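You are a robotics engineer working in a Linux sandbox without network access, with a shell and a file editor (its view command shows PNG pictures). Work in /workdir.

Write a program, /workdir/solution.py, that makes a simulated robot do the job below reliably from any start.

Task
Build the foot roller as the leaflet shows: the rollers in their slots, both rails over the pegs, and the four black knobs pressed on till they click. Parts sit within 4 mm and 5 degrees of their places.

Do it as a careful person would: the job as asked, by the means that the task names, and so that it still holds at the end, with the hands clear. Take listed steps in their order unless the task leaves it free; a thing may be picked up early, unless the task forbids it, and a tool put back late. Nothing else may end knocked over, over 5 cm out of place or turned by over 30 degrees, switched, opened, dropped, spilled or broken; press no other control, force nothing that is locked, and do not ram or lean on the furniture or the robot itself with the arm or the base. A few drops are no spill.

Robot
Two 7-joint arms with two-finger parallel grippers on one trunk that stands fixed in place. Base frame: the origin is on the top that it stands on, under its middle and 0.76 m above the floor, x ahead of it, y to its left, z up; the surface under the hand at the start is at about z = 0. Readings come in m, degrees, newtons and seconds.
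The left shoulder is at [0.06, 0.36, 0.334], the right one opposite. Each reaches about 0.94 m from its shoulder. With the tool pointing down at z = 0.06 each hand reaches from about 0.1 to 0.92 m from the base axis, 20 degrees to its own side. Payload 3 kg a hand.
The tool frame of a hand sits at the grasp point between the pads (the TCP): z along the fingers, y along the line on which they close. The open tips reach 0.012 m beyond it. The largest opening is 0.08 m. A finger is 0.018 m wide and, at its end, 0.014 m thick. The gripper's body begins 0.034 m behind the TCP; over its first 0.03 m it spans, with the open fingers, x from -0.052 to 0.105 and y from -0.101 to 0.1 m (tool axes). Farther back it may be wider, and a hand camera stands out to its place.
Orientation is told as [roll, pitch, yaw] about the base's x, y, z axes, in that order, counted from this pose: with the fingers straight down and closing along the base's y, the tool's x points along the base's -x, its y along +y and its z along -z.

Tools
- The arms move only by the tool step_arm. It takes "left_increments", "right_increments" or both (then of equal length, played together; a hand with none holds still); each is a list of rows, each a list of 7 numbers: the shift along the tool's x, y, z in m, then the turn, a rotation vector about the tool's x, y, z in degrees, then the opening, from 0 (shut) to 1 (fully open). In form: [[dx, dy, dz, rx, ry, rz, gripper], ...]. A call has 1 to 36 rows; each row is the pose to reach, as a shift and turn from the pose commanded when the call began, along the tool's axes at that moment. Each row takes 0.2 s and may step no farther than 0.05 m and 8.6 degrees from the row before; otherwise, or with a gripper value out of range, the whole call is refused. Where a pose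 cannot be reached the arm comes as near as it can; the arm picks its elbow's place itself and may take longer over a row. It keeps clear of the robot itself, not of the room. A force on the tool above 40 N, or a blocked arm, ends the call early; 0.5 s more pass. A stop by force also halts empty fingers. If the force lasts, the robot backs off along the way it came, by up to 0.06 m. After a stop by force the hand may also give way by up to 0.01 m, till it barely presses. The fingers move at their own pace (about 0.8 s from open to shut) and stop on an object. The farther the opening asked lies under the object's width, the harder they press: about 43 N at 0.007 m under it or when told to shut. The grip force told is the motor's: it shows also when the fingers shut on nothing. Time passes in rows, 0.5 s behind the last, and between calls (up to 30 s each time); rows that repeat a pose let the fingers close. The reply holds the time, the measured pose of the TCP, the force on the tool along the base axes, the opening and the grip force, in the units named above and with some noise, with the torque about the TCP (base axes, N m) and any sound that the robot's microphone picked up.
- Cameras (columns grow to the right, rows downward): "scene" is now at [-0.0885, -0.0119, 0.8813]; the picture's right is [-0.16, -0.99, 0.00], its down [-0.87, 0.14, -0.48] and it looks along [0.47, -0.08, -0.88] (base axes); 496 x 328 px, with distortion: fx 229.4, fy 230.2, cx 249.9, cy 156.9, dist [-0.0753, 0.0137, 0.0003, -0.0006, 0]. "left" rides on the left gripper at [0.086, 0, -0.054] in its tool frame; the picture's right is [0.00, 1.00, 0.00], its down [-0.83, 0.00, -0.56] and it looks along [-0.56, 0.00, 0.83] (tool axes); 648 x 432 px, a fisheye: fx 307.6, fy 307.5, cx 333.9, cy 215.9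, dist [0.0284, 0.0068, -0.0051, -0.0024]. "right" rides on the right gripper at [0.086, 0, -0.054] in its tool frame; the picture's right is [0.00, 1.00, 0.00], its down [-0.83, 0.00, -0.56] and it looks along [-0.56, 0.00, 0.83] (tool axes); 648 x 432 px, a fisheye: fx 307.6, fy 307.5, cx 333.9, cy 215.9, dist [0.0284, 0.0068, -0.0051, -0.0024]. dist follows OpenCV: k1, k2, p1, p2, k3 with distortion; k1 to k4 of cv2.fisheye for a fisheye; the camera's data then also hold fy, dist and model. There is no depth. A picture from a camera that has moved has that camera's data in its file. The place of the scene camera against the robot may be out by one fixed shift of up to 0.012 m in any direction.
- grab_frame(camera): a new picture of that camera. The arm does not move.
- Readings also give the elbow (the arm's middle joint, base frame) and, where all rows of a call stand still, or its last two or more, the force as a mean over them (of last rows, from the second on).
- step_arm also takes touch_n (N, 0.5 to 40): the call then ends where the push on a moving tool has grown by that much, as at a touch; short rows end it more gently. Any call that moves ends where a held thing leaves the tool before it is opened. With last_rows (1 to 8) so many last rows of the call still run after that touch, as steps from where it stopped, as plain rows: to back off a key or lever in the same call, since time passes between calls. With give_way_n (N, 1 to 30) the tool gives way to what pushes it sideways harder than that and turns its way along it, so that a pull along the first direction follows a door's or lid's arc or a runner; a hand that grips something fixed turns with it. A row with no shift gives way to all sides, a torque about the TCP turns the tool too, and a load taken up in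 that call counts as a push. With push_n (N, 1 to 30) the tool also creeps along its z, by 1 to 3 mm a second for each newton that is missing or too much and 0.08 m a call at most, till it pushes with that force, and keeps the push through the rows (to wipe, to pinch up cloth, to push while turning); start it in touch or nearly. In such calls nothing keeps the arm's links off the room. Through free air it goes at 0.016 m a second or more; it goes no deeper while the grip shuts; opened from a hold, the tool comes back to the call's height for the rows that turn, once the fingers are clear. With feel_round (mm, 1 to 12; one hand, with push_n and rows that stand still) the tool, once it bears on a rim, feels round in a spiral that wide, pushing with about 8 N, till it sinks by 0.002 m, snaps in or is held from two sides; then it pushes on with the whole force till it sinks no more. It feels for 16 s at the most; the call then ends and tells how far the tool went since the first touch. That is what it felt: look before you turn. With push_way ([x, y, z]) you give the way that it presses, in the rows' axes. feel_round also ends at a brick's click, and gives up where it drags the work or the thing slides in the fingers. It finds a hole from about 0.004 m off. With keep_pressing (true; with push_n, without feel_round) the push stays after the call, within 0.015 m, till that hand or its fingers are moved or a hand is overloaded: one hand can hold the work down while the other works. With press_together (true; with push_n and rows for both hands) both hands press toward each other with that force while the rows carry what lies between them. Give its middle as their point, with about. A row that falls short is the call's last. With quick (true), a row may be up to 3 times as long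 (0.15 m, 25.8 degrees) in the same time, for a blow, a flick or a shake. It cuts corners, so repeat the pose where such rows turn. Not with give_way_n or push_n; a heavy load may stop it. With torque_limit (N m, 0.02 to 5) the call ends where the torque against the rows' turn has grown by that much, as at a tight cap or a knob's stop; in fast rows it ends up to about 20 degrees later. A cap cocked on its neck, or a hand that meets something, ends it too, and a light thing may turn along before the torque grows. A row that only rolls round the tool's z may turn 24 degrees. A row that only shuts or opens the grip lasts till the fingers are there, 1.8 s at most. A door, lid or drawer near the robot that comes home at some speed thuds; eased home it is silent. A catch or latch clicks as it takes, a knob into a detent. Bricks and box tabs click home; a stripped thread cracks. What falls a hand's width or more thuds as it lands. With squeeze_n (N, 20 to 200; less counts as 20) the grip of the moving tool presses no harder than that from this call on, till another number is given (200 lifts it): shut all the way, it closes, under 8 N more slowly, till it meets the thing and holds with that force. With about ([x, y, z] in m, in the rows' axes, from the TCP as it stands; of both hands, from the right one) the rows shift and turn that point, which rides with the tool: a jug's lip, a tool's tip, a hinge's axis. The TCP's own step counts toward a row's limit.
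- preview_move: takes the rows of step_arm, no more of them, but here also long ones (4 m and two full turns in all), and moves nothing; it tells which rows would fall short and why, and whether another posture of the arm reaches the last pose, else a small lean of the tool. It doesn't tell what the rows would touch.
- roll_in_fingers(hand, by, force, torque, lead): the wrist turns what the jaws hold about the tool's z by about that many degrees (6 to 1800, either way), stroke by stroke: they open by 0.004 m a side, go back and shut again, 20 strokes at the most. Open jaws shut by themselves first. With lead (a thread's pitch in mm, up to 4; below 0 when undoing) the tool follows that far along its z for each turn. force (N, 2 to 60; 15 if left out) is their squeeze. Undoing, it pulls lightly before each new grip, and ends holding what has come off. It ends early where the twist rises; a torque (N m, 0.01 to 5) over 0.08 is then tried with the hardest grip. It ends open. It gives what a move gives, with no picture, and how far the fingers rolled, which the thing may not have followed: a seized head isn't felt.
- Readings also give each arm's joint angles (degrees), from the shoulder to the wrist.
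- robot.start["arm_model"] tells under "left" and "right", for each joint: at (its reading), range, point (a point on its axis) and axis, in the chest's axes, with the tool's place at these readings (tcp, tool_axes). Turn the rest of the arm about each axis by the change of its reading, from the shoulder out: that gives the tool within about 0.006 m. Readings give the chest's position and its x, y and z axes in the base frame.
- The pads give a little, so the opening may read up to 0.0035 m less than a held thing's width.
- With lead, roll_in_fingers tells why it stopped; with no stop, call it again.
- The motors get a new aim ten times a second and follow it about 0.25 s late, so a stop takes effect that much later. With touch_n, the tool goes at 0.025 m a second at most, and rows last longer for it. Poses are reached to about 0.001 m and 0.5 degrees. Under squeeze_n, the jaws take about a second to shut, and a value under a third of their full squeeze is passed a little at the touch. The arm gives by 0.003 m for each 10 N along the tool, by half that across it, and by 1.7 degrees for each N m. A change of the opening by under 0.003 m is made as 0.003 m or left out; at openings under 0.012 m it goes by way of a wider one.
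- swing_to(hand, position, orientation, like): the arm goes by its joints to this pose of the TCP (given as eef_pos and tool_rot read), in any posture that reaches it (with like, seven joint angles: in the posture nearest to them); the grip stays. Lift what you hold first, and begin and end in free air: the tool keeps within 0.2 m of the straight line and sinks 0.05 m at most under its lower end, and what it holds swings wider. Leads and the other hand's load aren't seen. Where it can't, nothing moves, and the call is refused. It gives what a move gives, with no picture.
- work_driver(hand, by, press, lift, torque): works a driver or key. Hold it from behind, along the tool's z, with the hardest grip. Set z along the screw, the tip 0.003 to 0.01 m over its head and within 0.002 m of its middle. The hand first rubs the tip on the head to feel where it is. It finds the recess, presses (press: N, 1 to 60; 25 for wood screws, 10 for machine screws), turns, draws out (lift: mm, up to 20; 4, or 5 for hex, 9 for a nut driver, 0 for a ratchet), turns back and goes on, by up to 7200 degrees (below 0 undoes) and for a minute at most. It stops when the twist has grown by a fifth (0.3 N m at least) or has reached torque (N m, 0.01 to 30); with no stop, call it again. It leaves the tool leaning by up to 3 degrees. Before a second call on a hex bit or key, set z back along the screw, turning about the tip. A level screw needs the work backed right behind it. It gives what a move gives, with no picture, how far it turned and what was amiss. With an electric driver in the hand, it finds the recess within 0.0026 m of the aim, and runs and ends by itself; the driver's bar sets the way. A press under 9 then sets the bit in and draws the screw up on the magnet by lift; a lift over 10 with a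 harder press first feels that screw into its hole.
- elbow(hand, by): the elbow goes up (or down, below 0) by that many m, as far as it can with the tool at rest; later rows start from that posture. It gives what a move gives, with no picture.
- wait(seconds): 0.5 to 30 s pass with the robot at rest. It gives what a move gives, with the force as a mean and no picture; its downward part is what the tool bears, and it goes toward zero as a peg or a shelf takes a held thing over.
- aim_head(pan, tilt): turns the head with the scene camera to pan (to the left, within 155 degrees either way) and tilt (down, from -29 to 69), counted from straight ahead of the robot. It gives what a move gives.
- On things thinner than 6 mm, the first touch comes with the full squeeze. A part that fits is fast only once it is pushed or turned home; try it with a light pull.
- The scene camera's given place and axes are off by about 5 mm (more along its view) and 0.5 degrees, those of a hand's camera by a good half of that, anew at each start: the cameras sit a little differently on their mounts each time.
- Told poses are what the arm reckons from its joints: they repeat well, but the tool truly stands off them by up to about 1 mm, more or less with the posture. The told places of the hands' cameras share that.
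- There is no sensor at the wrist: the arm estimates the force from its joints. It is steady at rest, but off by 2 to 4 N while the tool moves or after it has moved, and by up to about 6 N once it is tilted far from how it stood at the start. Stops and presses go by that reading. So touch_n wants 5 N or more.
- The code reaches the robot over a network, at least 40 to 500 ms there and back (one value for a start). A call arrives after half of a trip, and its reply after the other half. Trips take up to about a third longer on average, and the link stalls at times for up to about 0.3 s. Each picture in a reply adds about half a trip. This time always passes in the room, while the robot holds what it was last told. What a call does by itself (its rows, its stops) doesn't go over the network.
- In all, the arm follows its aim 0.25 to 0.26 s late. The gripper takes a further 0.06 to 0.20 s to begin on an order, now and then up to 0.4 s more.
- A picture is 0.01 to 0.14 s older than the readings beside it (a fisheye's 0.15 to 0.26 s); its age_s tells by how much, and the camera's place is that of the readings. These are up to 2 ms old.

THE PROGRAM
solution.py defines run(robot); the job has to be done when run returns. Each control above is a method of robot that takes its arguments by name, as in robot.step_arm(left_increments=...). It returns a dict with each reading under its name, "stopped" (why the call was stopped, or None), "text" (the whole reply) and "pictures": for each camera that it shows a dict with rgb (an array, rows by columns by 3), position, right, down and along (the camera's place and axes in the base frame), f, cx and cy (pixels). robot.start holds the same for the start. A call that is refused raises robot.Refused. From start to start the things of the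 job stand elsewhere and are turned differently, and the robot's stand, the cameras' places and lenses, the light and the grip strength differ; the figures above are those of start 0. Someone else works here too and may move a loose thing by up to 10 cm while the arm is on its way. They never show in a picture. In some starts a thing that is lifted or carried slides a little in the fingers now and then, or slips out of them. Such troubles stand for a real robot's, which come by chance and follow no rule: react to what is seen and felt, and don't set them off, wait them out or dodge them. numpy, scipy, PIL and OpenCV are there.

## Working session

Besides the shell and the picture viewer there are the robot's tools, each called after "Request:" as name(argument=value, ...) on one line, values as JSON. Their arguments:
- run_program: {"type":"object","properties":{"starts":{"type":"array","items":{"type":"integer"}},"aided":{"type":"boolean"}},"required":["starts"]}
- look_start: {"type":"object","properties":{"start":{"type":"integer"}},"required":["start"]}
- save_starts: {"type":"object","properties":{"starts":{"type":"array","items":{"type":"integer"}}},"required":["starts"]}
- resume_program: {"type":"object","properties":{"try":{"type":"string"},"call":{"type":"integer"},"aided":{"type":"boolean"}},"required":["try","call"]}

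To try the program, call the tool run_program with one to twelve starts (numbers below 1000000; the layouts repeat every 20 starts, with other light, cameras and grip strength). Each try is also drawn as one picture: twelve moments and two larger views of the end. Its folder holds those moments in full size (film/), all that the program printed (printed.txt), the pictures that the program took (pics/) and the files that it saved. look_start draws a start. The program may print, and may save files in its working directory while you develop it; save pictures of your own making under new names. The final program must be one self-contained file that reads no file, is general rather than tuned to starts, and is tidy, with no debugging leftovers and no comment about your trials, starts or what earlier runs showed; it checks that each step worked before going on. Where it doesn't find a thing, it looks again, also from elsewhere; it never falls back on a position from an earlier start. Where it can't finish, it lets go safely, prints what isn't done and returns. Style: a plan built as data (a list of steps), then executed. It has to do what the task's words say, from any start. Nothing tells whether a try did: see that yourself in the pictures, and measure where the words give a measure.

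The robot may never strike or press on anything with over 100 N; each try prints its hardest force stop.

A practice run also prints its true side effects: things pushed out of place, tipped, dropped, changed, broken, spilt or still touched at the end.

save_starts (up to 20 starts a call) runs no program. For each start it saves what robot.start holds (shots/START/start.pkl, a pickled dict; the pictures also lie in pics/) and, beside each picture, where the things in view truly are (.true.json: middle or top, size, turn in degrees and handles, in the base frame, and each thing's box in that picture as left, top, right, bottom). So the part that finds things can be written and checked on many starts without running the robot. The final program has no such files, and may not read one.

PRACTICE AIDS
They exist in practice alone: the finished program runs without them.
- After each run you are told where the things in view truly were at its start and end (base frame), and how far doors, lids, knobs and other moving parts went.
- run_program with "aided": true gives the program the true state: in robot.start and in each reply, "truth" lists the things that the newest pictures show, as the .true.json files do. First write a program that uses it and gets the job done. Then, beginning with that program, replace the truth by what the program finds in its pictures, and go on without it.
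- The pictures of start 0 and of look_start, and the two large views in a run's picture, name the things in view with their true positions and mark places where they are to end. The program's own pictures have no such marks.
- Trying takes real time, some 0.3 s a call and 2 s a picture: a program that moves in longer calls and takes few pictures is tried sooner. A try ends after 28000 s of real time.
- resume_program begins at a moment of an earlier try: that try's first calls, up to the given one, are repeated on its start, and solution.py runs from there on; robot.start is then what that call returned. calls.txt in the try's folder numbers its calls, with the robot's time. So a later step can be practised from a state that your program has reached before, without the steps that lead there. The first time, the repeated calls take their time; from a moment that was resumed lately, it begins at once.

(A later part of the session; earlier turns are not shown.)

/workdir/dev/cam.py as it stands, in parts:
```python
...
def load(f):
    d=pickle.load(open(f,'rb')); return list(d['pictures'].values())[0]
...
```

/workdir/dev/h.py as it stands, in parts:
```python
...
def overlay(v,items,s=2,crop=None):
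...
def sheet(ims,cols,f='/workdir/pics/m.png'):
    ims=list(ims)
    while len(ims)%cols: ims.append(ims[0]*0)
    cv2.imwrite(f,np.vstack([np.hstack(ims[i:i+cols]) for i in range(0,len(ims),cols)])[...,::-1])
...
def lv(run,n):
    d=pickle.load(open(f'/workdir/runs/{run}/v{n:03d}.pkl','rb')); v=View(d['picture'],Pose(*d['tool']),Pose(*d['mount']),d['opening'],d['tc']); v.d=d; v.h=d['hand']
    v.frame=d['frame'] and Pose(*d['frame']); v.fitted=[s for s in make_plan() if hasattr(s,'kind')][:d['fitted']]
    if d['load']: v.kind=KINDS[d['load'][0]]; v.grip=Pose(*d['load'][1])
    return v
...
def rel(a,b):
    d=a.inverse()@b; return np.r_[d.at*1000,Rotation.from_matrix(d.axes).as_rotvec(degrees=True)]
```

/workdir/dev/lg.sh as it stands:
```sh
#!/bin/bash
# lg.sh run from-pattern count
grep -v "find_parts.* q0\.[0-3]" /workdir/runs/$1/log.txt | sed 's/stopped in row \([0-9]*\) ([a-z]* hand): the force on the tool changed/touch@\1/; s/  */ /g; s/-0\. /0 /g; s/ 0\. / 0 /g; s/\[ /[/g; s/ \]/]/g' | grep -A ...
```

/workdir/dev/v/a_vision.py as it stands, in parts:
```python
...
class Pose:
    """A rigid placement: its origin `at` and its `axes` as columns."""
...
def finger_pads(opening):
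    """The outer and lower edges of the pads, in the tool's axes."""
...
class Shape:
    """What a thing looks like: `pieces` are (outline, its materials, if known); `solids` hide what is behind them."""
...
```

```bash
cd /workdir; echo 22; dev/lg.sh 010_start22 "STEP the rail" 16 150| tail -9; echo 23; grep -B1 "not where" runs/010_start23/log.txt | grep q0 | cut -c1-150;  echo 26;  grep -B1 "not where" runs/010_start26/log.txt | grep q0| cut -c1-150; grep -B3 -A3 "40 N" runs/010_start26/log.txt | cut -c1-200; echo 31; grep -B1 "not where" runs/010_start31/log.txt | grep q0| cut -c1-150; dev/lg.sh 010_start31 "STEP the rail at +0, +72" 10 150| tail -4; echo 36; dev/lg.sh 010_start36 "STEP calib" 8 150; grep -B2 -A2 "did not get" runs/010_start36/log.txt | cut -c1-200; grep -B1 "not where" runs/010_start36/log.txt | grep q0| cut -c1-150
```

```text
22
 v51 sharpen rail q1.00 at [383.5 -198.6 18.5] h4.2 d [-0.3 0.8 -2.8] [0 0.8 0.2] err [0.5 0.4 -2.5] 0.2
 v52 sharpen rail q0.95 at [383.9 -198.8 16.5] h4.3 d [0.4 -0.3 -2.] [0 -0.7 0.1] err [0.9 0.2 -4.5] 0.3
 t325 l {'touch_n': 10} at [384. -198.6 24.] off [0.1 0.2 0] F [0.2, -0.1, -0.8] op 34.0 
 t327 l at [383.9 -198.6 24.] off [-0.1 0 0.] F [0.2, 0.0, -0.8] op 17.5 
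 v53 measure_grip rail q0.92 at [372.5 -129.7 97.] h7.8 d [-0.2 -0.1 -0.4] [0 -0.4 0.1] err [0.5 0.3 -5.] -0.2
 v53 track_frame frame q0.87 at [357.9 -28.7 -3.5] h8.3 d [-1.2 0 -3.5] [-0.4 0.1 0.4] err [-0.1 0.3 -3.5] 0.3
 v54 measure_grip rail q0.69 at [368.5 -99.4 75.7] h8.7 d [-0.2 0 -1.5] [0 -0.3 0.1] err [0.5 0.6 -4.3] 0.7
 v54 track_frame frame q0.94 at [356.1 -31.7 -1.7] h8.8 d [-2.2 -2.7 -1.7] [-0.2 0.3 0.5] err [-1.9 -2.7 -1.7] 0.8
 v55 measure_grip rail q0.85 at [372.6 -129. 93.9] h8.0 d [0.2 0 -0.3] [0 0.1 0] err [0.6 1. -5.1] 0.0
23
   v18 sharpen beaded roller q0.31 at [395.5 193.1  40.5] h102.5 d [-7.6 -6.   1.2] [ 0.  -0.4  1. ] err [ -3.5 -13.9  19.5] 1.5
   v29 sharpen knobbly roller q0.31 at [216.3 159.2  28.9] h101.1 d [-0.1 -0.6 -6.6] [ 0.  -0.8  0.5] err [  2.3 -11.8   7.9] 0.1
   v38 sharpen knobbly roller q0.31 at [411.5 233.1  18.6] h59.6 d [0.2 0.5 1.1] [-0.   0.3  0.3] err [-32.5  16.1  -2.4] -41.4
   v42 sharpen knobbly roller q0.34 at [412.  232.8  18.1] h59.2 d [0.3 0.3 0.3] [-0.   0.3  0.1] err [-32.   15.8  -2.9] -41.8
   v46 sharpen knobbly roller q0.35 at [411.8 233.   18.7] h59.3 d [0.2 0.3 0.8] [-0.   0.3  0.2] err [-32.2  16.   -2.3] -41.7
   v50 sharpen knobbly roller q0.28 at [412.  232.2  18.1] h59.5 d [0.4 0.5 0.9] [-0.   0.3  0.3] err [-32.   15.2  -2.9] -41.5
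26
   v38 sharpen ribbed roller q0.43 at [251.3 170.9  20.6] h93.6 d [ 0.  -0.1  0.9] [-0.   0.5  0. ] err [ 0.3  0.9 -0.4] 0.6
   v42 sharpen ribbed roller q0.41 at [251.5 170.7  20.6] h93.6 d [ 0.  -0.1  0.8] [ 0.   0.3 -0. ] err [ 0.5  0.7 -0.4] 0.6
   v46 sharpen ribbed roller q0.39 at [251.1 170.7  20.4] h93.5 d [ 0.1 -0.1  0.4] [ 0.   0.  -0.1] err [ 0.1  0.7 -0.6] 0.5
31
   v31 sharpen knobbly roller q0.39 at [459.9 153.3  21.5] h45.0 d [-0.  -0.1  0.4] [ 0.  -0.1  0. ] err [-30.1  16.3   0.5] -39.0
   v42 sharpen ribbed roller q0.35 at [348.  135.6  34.4] h85.7 d [-0.1 -1.5 -3.3] [ 0.  -0.4  2. ] err [ -1.  -15.4  13.4] 0.7
 v66 track_frame frame q0.78 at [410.9 -89.9 2.] h1.3 d [0.2 -0.8 2.] [0.1 -0.1 0.1] err [-0.1 0.1 2.] 0.3
 v67 measure_grip rail q0.77 at [408.5 -18. 81.7] h1.1 d [-0.2 0 0.1] [0 0 -0.] err [-0.5 0 2.7] 0.1
 v67 track_frame frame q0.70 at [415. -92. 0.8] h1.1 d [4.1 -2.2 0.8] [-0.1 -0.1 -0.2] err [4. -2. 0.8] 0.1
 v68 measure_grip rail q0.82 at [408.2 11.6 99.5] h1.1 d [0.1 0 -0.1] [0 0 0.] err [-0.8 0.6 2.5] 0.1
36
STEP calibrating the left camera t 0.0
 t12 l at [328.7 -59.6 359.1] off [-1.3 0.4 -0.9] F [0.1, 1.6, -0.9] op 80.0 
 v2 spot_frame frame q0.93 at [306.5 -128.1 0.3] h-5.7 d [-1.6 1.8 0.3] [0 0 -0.4] err [-2.5 -0.1 0.3] 0.3
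 v1 calibrate frame q0.88 at [306.4 -125.7 1.] h-5.4 d [0 0 -0.] [0 0 -0.] err [-2.6 2.3 1.] 0.6
 v2 calibrate frame q0.84 at [306.5 -125.7 1.] h-5.4 d [0 0. -0.] [0 0 0.] err [-2.5 2.3 1.] 0.6
 v3 calibrate frame q0.88 at [306.4 -125.7 1.] h-5.4 d [0 0 0.] [0 0 0.] err [-2.6 2.3 1.] 0.6
 v4 calibrate frame q0.09 at [306.4 -125.7 1.] h-5.4 d [0 0 -0.] [0 0 -0.] err [-41.6 -30.7 1.] -0.4
calibrating the left camera: the pictures of the frame disagree
STEP calibrating the left camera t 24.1
   grip right h130 lean 0 seat h90 [-14.4, -58.9, 58.0, 142.9, 47.3, 82.1, 16.7]
   t114 r  at [ 590.  -287.4  166. ] off [-54.4  44.6  31. ] F [-0.6, 2.8, 0.5] op 34.7 stopped in row 16 (right hand): the force on the tool passed 
the beaded roller at +22, +0 mm on the frame: the right hand did not get to its goal: stopped in row 16 (right hand): the force on the tool passed its limit at 40 N (the readings are from after the st
STEP the beaded roller at +22, +0 mm on the frame t 114.3
   t118 r  at [230.7 -77.5 330.8] off [0.7 2.5 0.8] F [-0.2, 0.8, -0.1] op 34.7  
   v40 sharpen knobbly roller q0.32 at [421.8 135.3  22.4] h56.3 d [-0.2 -0.9  2.1] [-0.   0.1  0.9] err [-31.2  10.3   1.4] -37.7
   v44 sharpen knobbly roller q0.37 at [420.8 135.9  21.3] h55.4 d [0.  0.  1.2] [ 0.   0.1 -0. ] err [-32.2  10.9   0.3] -38.6
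   v47 sharpen knobbly roller q0.38 at [280.5 -88.2  25.1] h84.9 d [0.1 6.  1.6] [ 0.  -0.1  0.2] err [ -0.5   0.8 -12.9] -0.1
   v51 sharpen knobbly roller q0.45 at [419.9 126.7  24.2] h59.4 d [-0.2 -1.5  0.5] [-0.   0.2  1.4] err [-33.1   1.7   3.2] -34.6
```

```bash
cd /workdir; grep -B3 -A2 "passed" runs/010_start26/log.txt | cut -c1-200; cd dev; cat > t17.py <<'E'
from h import *
for r in (21,22,23,26,31,36):
    run=f'010_start{r}'; n=len(glob.glob(f'../runs/{run}/v*.pkl')); last={}
    for k in range(1,n+1):
        d=pickle.load(open(f'../runs/{run}/v{k:03d}.pkl','rb')); last.setdefault(d['hand'],[]).append(d['mount'])
    for h,m in last.items(): print(r,h,m[0][0]*1000,m[-1][0]*1000,rel(Pose(*m[0]),Pose(*m[-1]))[3:])
ims=[]
for r,n in ((22,3),(22,4),(31,3),(21,3)):
    v=lv(f'010_start{r}',n); v.mount=[lv(f'010_start{r}',k) for k in (51,)][0].mount
    ims.append(overlay(v,[(Shape(((finger_pads(v.opening),None),)),v.tool,None)],2.5,(110,60,420,100)))
sheet(ims,1)
E
OMP_NUM_THREADS=1 python t17.py; for r in 22 31; do ./lg.sh 010_start$r "STEP calib" 6 150; done
```

```text
   v92 measure_grip knob q0.80 at [348.1  21.6  86.1] h1.7 d [ 0.   0.  -0.1] [0. 0. 0.] err [ 0.1 -0.4  0.1] 0.0
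   v92 track_frame frame q0.86 at [262.3 -52.6  -0. ] h1.7 d [-0.2 -0.1 -0. ] [-0.  -0.1  0.1] err [ 0.3 -0.6 -0. ] -0.3
   t558 l {'touch_n': 8} at [348.1  21.8  73.5] off [0.2 0.3 6.2] F [-1.6, 1.1, 2.5] op 18.3 stopped in row 8 (left hand): the force on the tool changed  
   t560 l {'touch_n': 28} at [348.3  22.7  68. ] off [ 0.2  0.9 11.7] F [-0.9, 1.0, 1.2] op 18.3 stopped in row 8 (left hand): the force on the tool passed i heard: snap
   lower True knob [ 0.   1.  -4.3]
   t562 l  at [348.3  22.7  68. ] off [0. 0. 0.] F [0.2, -0.7, 0.5] op 36.3  
21 left [ 85.7  -0.4 -53.6] [ 86.3  -0.2 -53.8] [0.2 0.2 0.1]
21 right [ 85.1   2.1 -54.8] [ 87.1  -1.1 -55.7] [-0.1 -0.1 -0.4]
22 left [ 86.2   0.3 -54. ] [ 84.4   0.1 -52.7] [-0.1  0.3 -0.2]
22 right [ 87.6  -0.7 -54.5] [ 84.   -1.8 -55.9] [-0.1  0.1 -0.3]
23 left [ 86.7   0.3 -53.6] [ 86.7   0.3 -53.6] [0. 0. 0.]
23 right [ 87.6  -0.6 -54.9] [ 83.3  -0.4 -54. ] [ 0.1  0.4 -0.1]
26 left [ 86.6   0.  -53.8] [ 83.3  -1.2 -53.2] [-0.   0.2  0. ]
26 right [ 86.8  -1.6 -54.7] [ 83.2   2.  -52.5] [ 0.2  0.1 -0.1]
31 left [ 86.    0.5 -53.8] [ 86.4  -1.2 -53.5] [0.  0.2 0.6]
31 right [ 87.    0.9 -54.7] [ 85.4   1.3 -54.6] [-0.1  0.4  0.1]
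36 left [ 85.5  -0.5 -53.4] [ 85.5  -0.5 -53.4] [0. 0. 0.]
36 right [ 84.4   1.7 -54.9] [ 85.6  -0.  -53.2] [0.1 0.  0.2]
STEP calibrating the left camera t 0.0
 v2 spot_frame frame q0.93 at [354. -30.2 -3.3] h7.8 d [0.7 -2.3 -3.3] [0 0.1 0.7] err [-3. -1.2 -3.3] -0.2
 v1 calibrate frame q0.89 at [356.8 -28.2 -4.1] h8.1 d [0 0 0.] [0 0 0.] err [-0.2 0.8 -4.1] 0.1
 v2 calibrate frame q0.84 at [356.8 -28.2 -4.1] h8.1 d [0 0 -0.] [0. 0 0.] err [-0.2 0.8 -4.1] 0.1
 v3 calibrate frame q0.92 at [356.8 -28.2 -4.1] h8.1 d [0 0. -0.] [0 0 -0.] err [-0.2 0.8 -4.1] 0.1
 v4 calibrate frame q0.91 at [356.8 -28.2 -4.1] h8.1 d [0 0. -0.] [0 0 0.] err [-0.2 0.8 -4.1] 0.1
 v5 calibrate frame q0.87 at [356.8 -28.2 -4.1] h8.1 d [0 0 -0.] [0 0 -0.] err [-0.2 0.8 -4.1] 0.1
STEP calibrating the left camera t 0.0
 v2 spot_frame frame q0.92 at [411. -89.5 3.2] h1.6 d [13. 1. 3.2] [-0.1 0 -0.6] err [1. -0.5 3.2] 0.6
 v1 calibrate frame q0.84 at [410. -89.4 2.5] h1.1 d [0 0 0.] [0 0 0.] err [0 -0.4 2.5] 0.1
 v2 calibrate frame q0.87 at [410. -89.4 2.5] h1.1 d [0 0 0.] [0 0 0.] err [0 -0.4 2.5] 0.1
 v3 calibrate frame q0.85 at [410. -89.4 2.5] h1.1 d [0 0 -0.] [0 0 0.] err [0 -0.4 2.5] 0.1
 v4 calibrate frame q0.91 at [410. -89.4 2.5] h1.1 d [0 0 -0.] [0 0 -0.] err [0 -0.4 2.5] 0.1
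 v5 calibrate frame q0.88 at [410. -89.4 2.5] h1.1 d [0 0. -0.] [0 0 -0.] err [0 -0.4 2.5] 0.1
```

View /workdir/pics/m.png

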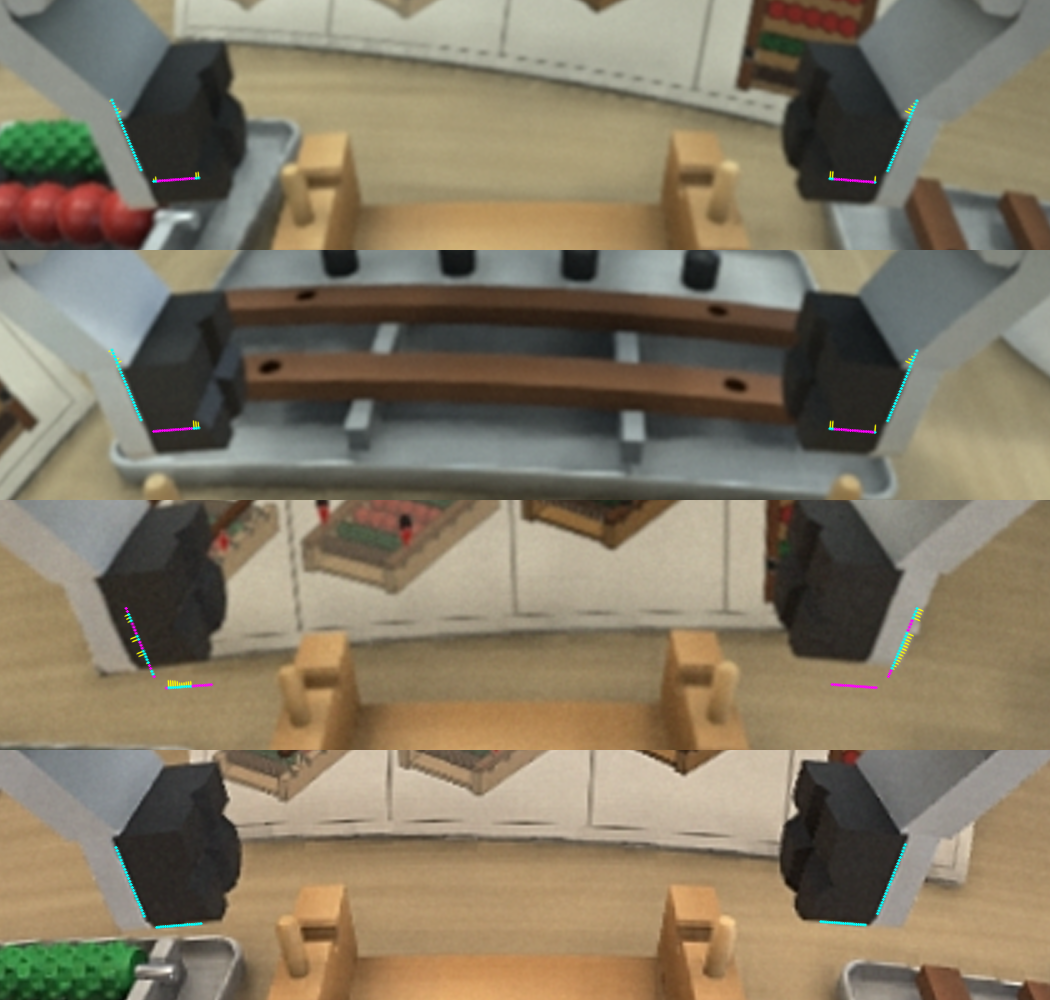

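```bash
cd /workdir/dev; wc -l v/*.py shim.py; cat v/a_vision.py
```

```text
  470 v/a_vision.py
  115 v/c_arm.py
  354 v/d_build.py
   65 shim.py
 1004 total
"""Builds the foot roller: six rollers into their slots, two rails over the pegs, four knobs pressed on.

Parts are found in the hand cameras' pictures, first by colour and then by fitting their outlines.
Lengths are in m and angles in degrees. A part's x runs along it and its z points up when it is fitted.
"""
from collections import Counter
from contextlib import suppress
from dataclasses import dataclass
from functools import cached_property
from itertools import product

import cv2
import numpy as np
from scipy.spatial.transform import Rotation

MM = 0.001
SIGNS = (-1, 1)
X_AXIS, Z_AXIS = (1, 0, 0), (0, 0, 1)

# The frame, with x along it and z = 0 on the table.
HALF_LENGTH, WALL_INSIDE, WALL_OUTSIDE, WALL_TOP = 0.138, 0.063, 0.081, 0.044
SLOT_PITCH, AXLE_HEIGHT = 0.044, 0.038
PEG_X, PEG_Y = 0.088, 0.072
RAIL_HALF, RAIL_HEIGHT, HOLE_RADIUS = (HALF_LENGTH, 9 * MM, 5 * MM), 0.049, 4.6 * MM
KNOB_HEIGHT = 0.0645

# Materials: mean and spread of (log red/blue, log magenta/green, log brightness) against the table's.
MATERIALS = {
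    'table': ((0.01, 0.0, -0.1), (0.04, 0.02, 0.4)),
    'grey': ((-0.175, 0.055, 0.0), (0.05, 0.025, 0.35)),
    'wood': ((0.115, -0.005, -0.05), (0.04, 0.02, 0.35)),
    'shaded wood': ((0.25, -0.02, -0.65), (0.09, 0.03, 0.45)),
    'red wood': ((0.125, 0.09, -0.5), (0.065, 0.03, 0.4)),
    'dark wood': ((0.0, 0.105, -1.15), (0.07, 0.035, 0.4)),
    'black': ((-0.185, 0.065, -1.35), (0.055, 0.04, 0.4)),
    'red': ((0.33, 0.48, -0.55), (0.14, 0.13, 0.5)),
    'green': ((-0.3, -0.68, -0.6), (0.15, 0.2, 0.5)),
}


# ---------------------------------------------------------------- geometry

def turn(x=0.0, y=0.0, z=0.0):
    """The rotation with this rotation vector."""
    return Rotation.from_rotvec([x, y, z], degrees=True).as_matrix()


def wrap(angle, period=360):
    return (angle + period / 2) % period - period / 2


def unit(vectors):
    return vectors / (np.linalg.norm(vectors, axis=-1, keepdims=True) + 1e-12)


class Pose:
    """A rigid placement: its origin `at` and its `axes` as columns."""

    def __init__(self, at=(0, 0, 0), axes=np.eye(3)):
        self.at, self.axes = np.array(at, float), np.array(axes, float)

    def __matmul__(self, other):
        return Pose(self.out(other.at), self.axes @ other.axes)

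    def inverse(self):
        return Pose(-self.at @ self.axes, self.axes.T)

    def out(self, points):
        return np.asarray(points) @ self.axes.T + self.at

    def into(self, points):
        return (np.asarray(points) - self.at) @ self.axes

    def nudged(self, x=0.0, y=0.0, z=0.0, roll=0.0, pitch=0.0, yaw=0.0):
        """Shifted and turned along its own axes."""
        return self @ Pose((x, y, z), turn(roll, pitch, yaw))

    def shifted(self, x=0.0, y=0.0, z=0.0):
        return Pose(self.at + [x, y, z], self.axes)

    def at_height(self, z):
        return self.shifted(z=z - self.at[2])

    def distance(self, other):
        return np.linalg.norm(self.at - other.at)

    def angle(self, other):
        return np.degrees(Rotation.from_matrix(self.axes.T @ other.axes).magnitude())

    @property
    def heading(self):
        return np.degrees(np.arctan2(-self.axes[0, 1], self.axes[1, 1]))


def level(x, y, z, heading):
    return Pose([x, y, z], turn(z=heading))


def box(centre, half):
    return np.array([np.subtract(centre, half), np.add(centre, half)])


def hidden(points, eye, boxes):
    """Which points have one of the boxes between them and the eye."""
    boxes = np.reshape(boxes, (-1, 2, 3))
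    start = points[..., None, :]
    way = eye - start + 1e-12
    a, b = (boxes[:, 0] - start) / way, (boxes[:, 1] - start) / way
    enter, leave = np.minimum(a, b).max(-1), np.maximum(a, b).min(-1)
    return ((enter < leave) & (leave > 0) & (enter < 1)).any(-1)


# ---------------------------------------------------------------- outlines
# An outline is a function of the eye's place that gives rows of (point, tangent, outward direction).

def along(start, end, outward=(0, 0, 1), spacing=3 * MM):
    start, way = np.array(start, float), np.subtract(end, start)
    count = max(1, round(np.linalg.norm(way) / spacing))
    return [(start + way * (k + 0.5) / count, unit(way), outward) for k in range(count)]


def revolved(profile, axis, centre=(0, 0, 0), spacing=2 * MM):
    """The outline of a turned body with these (place along the axis, radius) points."""
    profile, axis = np.array(profile, float) * MM, np.array(axis, float)
    normals = unit(np.diff(profile, axis=0))[:, ::-1] * [-1, 1]

    def outline(eye):
        eye_along = (eye - centre) @ axis
        front = eye - centre - eye_along * axis
        eye_off, front = np.linalg.norm(front) + 1e-9, unit(front)
        side, rows = np.cross(axis, front), []
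        for a, b, (n_along, n_out) in zip(profile, profile[1:], normals):
            cosine = (a[1] + n_along * (a[0] - eye_along) / (n_out + 1e-9)) / eye_off
            for sign in SIGNS if abs(cosine) < 1 else ():
                out = cosine * front + sign * np.sqrt(1 - cosine ** 2) * side
                rows += along(centre + a[0] * axis + a[1] * out, centre + b[0] * axis + b[1] * out, out, spacing)
        for (place, radius), n0, n1 in zip(profile[1:], normals, normals[1:]):
            if n0[0] * n1[1] > n0[1] * n1[0]:
                continue
            for angle in np.linspace(0, 2 * np.pi, int(2 * np.pi * radius / spacing) + 8, endpoint=False):
                to_eye = [eye_along - place, eye_off * np.cos(angle) - radius]
                if (n0 @ to_eye) * (n1 @ to_eye) < 0:
                    out = np.cos(angle) * front + np.sin(angle) * side
                    rows.append((centre + place * axis + radius * out, np.cross(axis, out),
                                 (n0 + n1) @ [axis, out]))
        return rows
    return outline


def block(half, centre=(0, 0, 0)):
    """The outline of a square block."""
    def outline(eye):
        rows = []
        for k, s, t in product(range(3), SIGNS, SIGNS):
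            way, a, b = np.roll(np.eye(3), -k, 0) * [[1], [s], [t]]
            middle = centre + (a + b) * half
            if ((eye - middle) @ a) * ((eye - middle) @ b) < 0:
                rows += along(middle - way * half * 0.95, middle + way * half * 0.95, a + b, 4 * MM)
        return rows
    return outline


def rail_holes(eye):
    rows = []
    for end, angle in product(SIGNS, np.linspace(0, 2 * np.pi, 24, endpoint=False)):
        out = np.array([np.cos(angle), np.sin(angle), 0])
        rows.append(([end * PEG_X, 0, 5 * MM] + HOLE_RADIUS * out, np.cross([0, 0, 1], out), -out))
    return rows


def wall_top(side):
    """The edges round the top of one wall, between the slots."""
    slots = (np.arange(6) - 2.5) * SLOT_PITCH

    def outline(eye):
        rows = []
        for a, b in zip([-HALF_LENGTH, *(slots + 6 * MM)], [*(slots - 6 * MM), HALF_LENGTH]):
            for y in (WALL_INSIDE, WALL_OUTSIDE):
                rows += along([a + 2 * MM, side * y, WALL_TOP], [b - 2 * MM, side * y, WALL_TOP], spacing=4 * MM)
        for end in SIGNS:
            edges = [(end * HALF_LENGTH, WALL_TOP)]
            for x in slots:
                chamfer_hidden = end * (eye[0] - x) > 0.7 * (eye[2] - WALL_TOP)
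                edges.append((x + end * 6 * MM, WALL_TOP) if chamfer_hidden else (x + end * 4.5 * MM, 0.0425))
            for x, z in edges:
                rows += along([x, side * 0.065, z], [x, side * 0.078, z])
        return rows
    return outline


def frame_body(eye):
    """The upright corners of the walls and the ends of the floor."""
    rows = []
    for end in SIGNS:
        rows += along([end * 0.132, -0.06, 0.0105], [end * 0.132, 0.06, 0.0105], spacing=6 * MM)
        for side, (y, facing) in product(SIGNS, ((WALL_INSIDE, -1), (WALL_OUTSIDE, 1))):
            if (end * eye[0] > HALF_LENGTH) != (facing * (side * eye[1] - y) > 0):
                rows += along([end * HALF_LENGTH, side * y, 0.013], [end * HALF_LENGTH, side * y, 0.04])
    return rows


def finger_pads(opening):
    """The outer and lower edges of the pads, in the tool's axes."""
    def outline(eye):
        rows = []
        for side in SIGNS:
            outer = side * (opening / 2 + 9.3 * MM)
            rows += along([9 * MM, outer, -5 * MM], [9 * MM, outer, 7 * MM], (0, side, 0), MM / 2)
            rows += along([9 * MM, outer - side * MM, 8.9 * MM], [9 * MM, outer - side * 8 * MM, 8.9 * MM],
                          spacing=MM / 3)
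        return rows
    return outline


def joined(*outlines):
    return lambda eye: [row for outline in outlines for row in outline(eye)]


# ---------------------------------------------------------------- the things

@dataclass(frozen=True)
class Shape:
    """What a thing looks like: `pieces` are (outline, its materials, if known); `solids` hide what is behind them."""
    pieces: tuple
    solids: tuple = ()


@dataclass(frozen=True, eq=False)
class Kind:
    """A kind of part and how it is handled."""
    name: str
    shape: Shape
    half: tuple             # half its body's length, width and height
    stored: float           # the height of its middle in the tray
    hand: str               # the arm that takes it where both can
    heading: float          # the hand's best heading for taking it
    grip_height: float      # how far over its middle the pads hold it
    opening: float          # the opening that clears it and spares its neighbours
    lead_in: float          # how far over its seat it first meets the frame
    look_aside: float = 0   # how far outwards it is held while the frame is looked at
    press: float = 0        # the force that clicks it home

    @property
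    def material(self):
        return self.shape.pieces[0][1][0]

    @property
    def is_round(self):
        return self.half[0] == self.half[1]

    def solid(self, pose, margin):
        return box(pose.at, abs(pose.axes) @ self.half + margin)


def roller(name, body, *materials):
    tips = joined(revolved([(-79, 0), (-79, 3), (-78.3, 3.7), (-76, 3.7)], X_AXIS, spacing=MM / 2),
                  revolved([(76, 3.7), (78.3, 3.7), (79, 3), (79, 0)], X_AXIS, spacing=MM / 2))
    shape = Shape(((body, materials), (tips, ['grey'])), (box((0, 0, 0), (0.059, 8 * MM, 8 * MM)),))
    return Kind(name, shape, half=(0.06, 0.014, 0.014), stored=0.021, hand='right', heading=90,
                grip_height=4 * MM, opening=0.035, lead_in=0.01)


BEAD = [(-14 * np.cos(angle), 14 * np.sin(angle)) for angle in np.radians(np.arange(30, 151, 15))]
BEADED = roller('beaded roller', joined(*[revolved(BEAD, X_AXIS, (k * 0.024, 0, 0), 3 * MM) for k in range(-2, 3)]),
                'red')
KNOBBLY = roller('knobbly roller',
                 revolved([(-60, 0), (-60, 11.5), (-54, 13), (54, 13), (60, 11.5), (60, 0)], X_AXIS), 'green')
RIBS = [(-60, 0), *((place, 11 if place % 10 else 14) for place in range(-60, 61, 5)), (60, 0)]
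RIBBED = roller('ribbed roller', revolved(RIBS, X_AXIS), 'dark wood', 'red wood', 'black')
RAIL_WOODS = ['red wood', 'dark wood']
RAIL = Kind('rail', Shape(((block(RAIL_HALF), RAIL_WOODS), (rail_holes, RAIL_WOODS))),
            half=RAIL_HALF, stored=0.021, hand='left', heading=0,
            grip_height=7.5 * MM, opening=0.034, lead_in=0.023, look_aside=0.03)
KNOB_PROFILE = [(-10.1, 0), (-10.1, 8.5), (4.8, 9.5), (7.4, 8.7), (9.3, 6.8), (10.1, 4.2), (10.1, 0)]
KNOB = Kind('knob', Shape(((revolved(KNOB_PROFILE, Z_AXIS, spacing=MM), ['black']),)),
            half=(9.5 * MM, 9.5 * MM, 0.0103), stored=0.0143, hand='left', heading=-90,
            grip_height=7.5 * MM, opening=0.036, lead_in=0.013, press=28)


def frame_shape(fitted):
    """What the frame looks like once the parts of these steps are on it."""
    def taken(x, y, kind):
        return any(step.kind is kind and np.allclose(step.seat.at[:2], (x, y)) for step in fitted)

    pieces, pegs = [(frame_body, None)], []
    solids = [step.kind.solid(step.seat, -MM) for step in fitted]
    for side in SIGNS:
        y = side * PEG_Y
        rail_on = taken(0, y, RAIL)
        pieces.append((block(RAIL_HALF, (0, y, RAIL_HEIGHT)), RAIL_WOODS) if rail_on else (wall_top(side), None))
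        solids.append(box((0, y, 0.02), (HALF_LENGTH - MM, 8 * MM, 0.0215)))
        pegs += [revolved([(55 if rail_on else 45, 4), (63, 4), (67, 2.5), (67, 0)], Z_AXIS, (x, y, 0), MM)
                 for x in (-PEG_X, PEG_X) if not taken(x, y, KNOB)]
    return Shape((*pieces, (joined(*pegs), None)), tuple(solids))


# ---------------------------------------------------------------- pictures

def colour_features(rgb):
    red, green, blue = np.moveaxis(np.log(rgb + 4), -1, 0)
    return np.stack([(red - blue) / 2, (red + blue) / 2 - green, np.log(rgb.mean(-1) + 4)], -1)


class View:
    """A hand camera's picture, with the tool's pose, the camera's mount on it and what the fingers hide."""

    def __init__(self, picture, tool, mount, opening, table_colour=None):
        self.lens, self.tool, self.mount, self.opening = picture, tool, mount, opening
        self.image = cv2.GaussianBlur(picture['rgb'].astype(np.float32), (0, 0), 0.6)
        self.hand = [box((0, 0, -0.113), (0.03, 0.11, 0.079))]
        for side in SIGNS:
            self.hand += [box((0, side * (opening / 2 + 7 * MM), -0.015), (0.01, 8 * MM, 0.025)),
                          box((0, side * (opening / 2 + 0.02), -0.023), (0.012, 0.012, 0.017))]
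        self.table_colour = self.measure_table() if table_colour is None else table_colour

    def project(self, points, mount=None):
        q = (self.tool @ (mount or self.mount)).into(points)
        lens = self.lens
        radius = np.hypot(q[..., 0], q[..., 1]) + 1e-12
        angle = np.arctan2(radius, q[..., 2])
        scale = angle * np.polyval([*lens['dist'][3::-1], 1], angle ** 2) / radius
        return q[..., :2] * scale[..., None] * [lens['f'], lens['fy']] + [lens['cx'], lens['cy']]

    def in_line(self, pose, height):
        """The pose slid along the line of sight to this height."""
        eye = (self.tool @ self.mount).at
        return Pose(eye + (pose.at - eye) * (eye[2] - height) / (eye[2] - pose.at[2]), pose.axes)

    def in_picture(self, pixels):
        size = np.array(self.image.shape[1::-1])
        in_circle = np.linalg.norm(pixels - [self.lens['cx'], self.lens['cy']], axis=-1) < 1.05 * self.lens['f']
        return in_circle & ((pixels > 3) & (pixels < size - 4)).all(-1)

    def sees(self, points, load=()):
        """Which points are in the picture and hidden neither by the hand nor by the boxes of its load."""
        covered = hidden(self.tool.into(points), self.mount.at, [*self.hand, *load])
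        return self.in_picture(self.project(points)) & ~covered

    @staticmethod
    def sample(image, pixels):
        pixels = pixels.astype(np.float32)
        return cv2.remap(image, pixels[..., 0], pixels[..., 1], cv2.INTER_LINEAR, borderMode=cv2.BORDER_REPLICATE)

    def measure_table(self):
        """The commonest tan colour on the table top; it sets the white balance and the brightness."""
        points = top_grid(0.0, 5 * MM)
        features = colour_features(self.sample(self.image, self.project(points)))[self.sees(points)]
        middle = np.array([0.19, -0.055, 0.0])
        for radius in (0.1, 0.07, 0.05, 0.035, 0.03, 0.03, 0.03):
            apart = np.linalg.norm((features - middle)[:, :2], axis=1)
            middle = np.median(features[apart <= max(radius, np.percentile(apart, 5))], 0)
        return middle

    @cached_property
    def shares(self):
        """For each material, how likely each pixel shows it."""
        features = colour_features(cv2.GaussianBlur(self.image, (0, 0), 0.6)) - self.table_colour
        likely = {name: (1 + (((features - mean) / spread) ** 2).sum(-1) / 6) ** -4.5
                  for name, (mean, spread) in MATERIALS.items()}
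        total = sum(likely.values()) + 0.003
        return {name: (value / total).astype(np.float32) for name, value in likely.items()}

    def share(self, materials):
        return sum(self.shares[name] for name in materials)

    def edges(self, pixels, normals, reach, materials):
        """How far along its normal each pixel's edge lies, and how clear that edge is (0 to 1)."""
        steps = np.arange(-reach - 3, reach + 3.1, 0.5)
        lines = pixels[:, None] + steps[:, None] * normals[:, None]
        lines = [lines + s * normals[:, None, ::-1] * [1, -1] for s in (-1.5, -0.5, 0.5, 1.5)]
        colours = np.mean([self.sample(self.image, line) for line in lines], 0)
        before, after = colours[:, 3:-7], colours[:, 7:-3]
        jump = np.linalg.norm(after - before, axis=-1)
        contrast = jump / ((after + before).mean(-1) + 30)
        worth = np.minimum(contrast, 0.12 + 0.2 * contrast)
        if materials:
            share = self.sample(self.share(materials), np.vstack(lines)).reshape(4, len(pixels), -1).mean(0)
            worth = worth * np.clip(0.1 + 2 * (share[:, :-10] - share[:, 10:]), 0, 1)
        left, middle, right = jump[:, :-2], jump[:, 1:-1], jump[:, 2:]
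        worth = worth[:, 1:-1] * ((middle >= left) & (middle > right))
        offsets = steps[6:-6] + np.clip(0.25 * (right - left) / (2 * middle - left - right + 1e-9), -0.25, 0.25)
        best = np.arange(len(pixels)), np.argmax(worth * np.exp(-0.5 * (offsets / reach) ** 2), 1)
        return offsets[best], np.clip((worth[best] - 0.015) / 0.06, 0, 1)


def top_grid(height, cell):
    """Points over the part of the table that the arms work on."""
    x, y = np.meshgrid(np.arange(0.08, 0.7, cell), np.arange(-0.55, 0.42, cell))
    return np.stack([x, y, np.full_like(x, height)], -1)


# ---------------------------------------------------------------- fitting

def trace(view, shape, pose, mount, load):
    """The visible outline: for each piece its points, their pixels, their outward normals and its materials."""
    eye, traced = pose.into((view.tool @ mount).at), []
    for outline, materials in shape.pieces:
        points, tangents, outward = np.moveaxis(np.array(outline(eye), float).reshape(-1, 3, 3), 1, 0)
        tangents = tangents * np.sign((np.cross(tangents, points - eye) * outward).sum(-1, keepdims=True) + 1e-15)
        pixels = view.project(pose.out(points), mount)
        ahead = view.project(pose.out(points + tangents * MM), mount) - pixels
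        keep = ~hidden(points, eye, shape.solids) & (np.linalg.norm(ahead, axis=-1) > 0.15)
        keep &= view.in_picture(pixels) if load is None else view.sees(pose.out(points), load)
        traced.append((points[keep], pixels[keep], unit(ahead[keep, ::-1] * [1, -1]), materials))
    return traced


def adjust(scene, leeway, reaches):
    """Finds the unknowns for which the outlines of `scene(unknowns)` lie on the edges in the pictures.

    A scene is a list of (view, shape, pose, mount, load); `leeway` is how far each unknown may stray.
    Also gives, for each piece in view, the share of its outline that lies on an edge.
    """
    leeway = np.array(leeway, float)
    x = np.zeros(len(leeway))
    for reach in reaches:
        probes = [scene((x + 0.01 * row) * leeway) for row in np.eye(len(x))]
        found = []
        for k, (view, shape, pose, mount, load) in enumerate(scene(x * leeway)):
            for points, pixels, normals, materials in trace(view, shape, pose, mount, load):
                if len(points) >= 6:
                    moved = [view.project(probe[k][2].out(points), probe[k][3]) - pixels for probe in probes]
                    found.append(((np.array(moved) * normals).sum(-1).T / 0.01,
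                                  *view.edges(pixels, normals, reach, materials)))
        if not found:
            return x * leeway, [0.0]
        slopes, offsets, clear = (np.concatenate(column) for column in zip(*found))
        step = np.zeros(len(x))
        for scale in (reach, reach / 2, reach / 3, reach / 3):
            weighted = slopes.T * clear / (1 + ((offsets - slopes @ step) / scale) ** 2) / reach
            step = np.linalg.solve(weighted @ slopes + np.eye(len(x)), weighted @ offsets - x)
        x += step
    return x * leeway, [np.mean((clear > 0.2) & (abs(offsets - slopes @ step) < 0.6 * reach))
                        for slopes, offsets, clear in found]


def fit(views, shape, guesses, leeway, reaches, load=()):
    """The pose near one of the guesses that matches the pictures best, and how well it does (0 to 1).

    The first guess is the likeliest: another one has to match clearly better.
    """
    results = []
    for guess in guesses:
        change, matched = adjust(lambda x: [(view, shape, guess.nudged(*x), view.mount, load) for view in views],
                                 leeway, reaches)
        pieces = max(len(matched), len(views) * min(2, len(shape.pieces)))
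        results.append((guess.nudged(*change), sum(matched) / pieces))
    return max(results, key=lambda result: result[1] + 0.05 * (result is results[0]), default=(None, 0.0))


def search(view, materials, half, height, count, cell=3 * MM):
    """Level poses at which a patch of these materials and this half size stands out, the likeliest first."""
    points = top_grid(height, cell)
    share = view.sample(view.share(materials), view.project(points)) * view.sees(points)
    reach = int((np.hypot(*half) + 0.03) / cell)
    offsets = np.moveaxis(np.mgrid[-reach:reach + 1, -reach:reach + 1][::-1], 0, -1) * cell
    headings = [0] if half[0] == half[1] else np.arange(-90, 90, np.degrees(6 * MM / half[0]))
    scores = []
    for heading in headings:
        beyond = (abs(offsets @ turn(z=heading)[:2, :2]) - half).max(-1)
        inside, around = beyond < -2 * MM, (beyond > 5 * MM) & (beyond < 0.016)
        kernel = inside / inside.sum() - around / around.sum()
        scores.append(cv2.filter2D(share, -1, kernel, borderType=cv2.BORDER_CONSTANT))
    score, turned = np.max(scores, 0), np.argmax(scores, 0)
    poses = []
    while len(poses) < count and score.max() > 0.25:
        best = np.unravel_index(score.argmax(), score.shape)
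        poses.append(level(*points[best], headings[turned[best]]))
        score[(abs(poses[-1].into(points)[..., :2]) < np.add(half, 0.01)).all(-1)] = 0
    return poses
```

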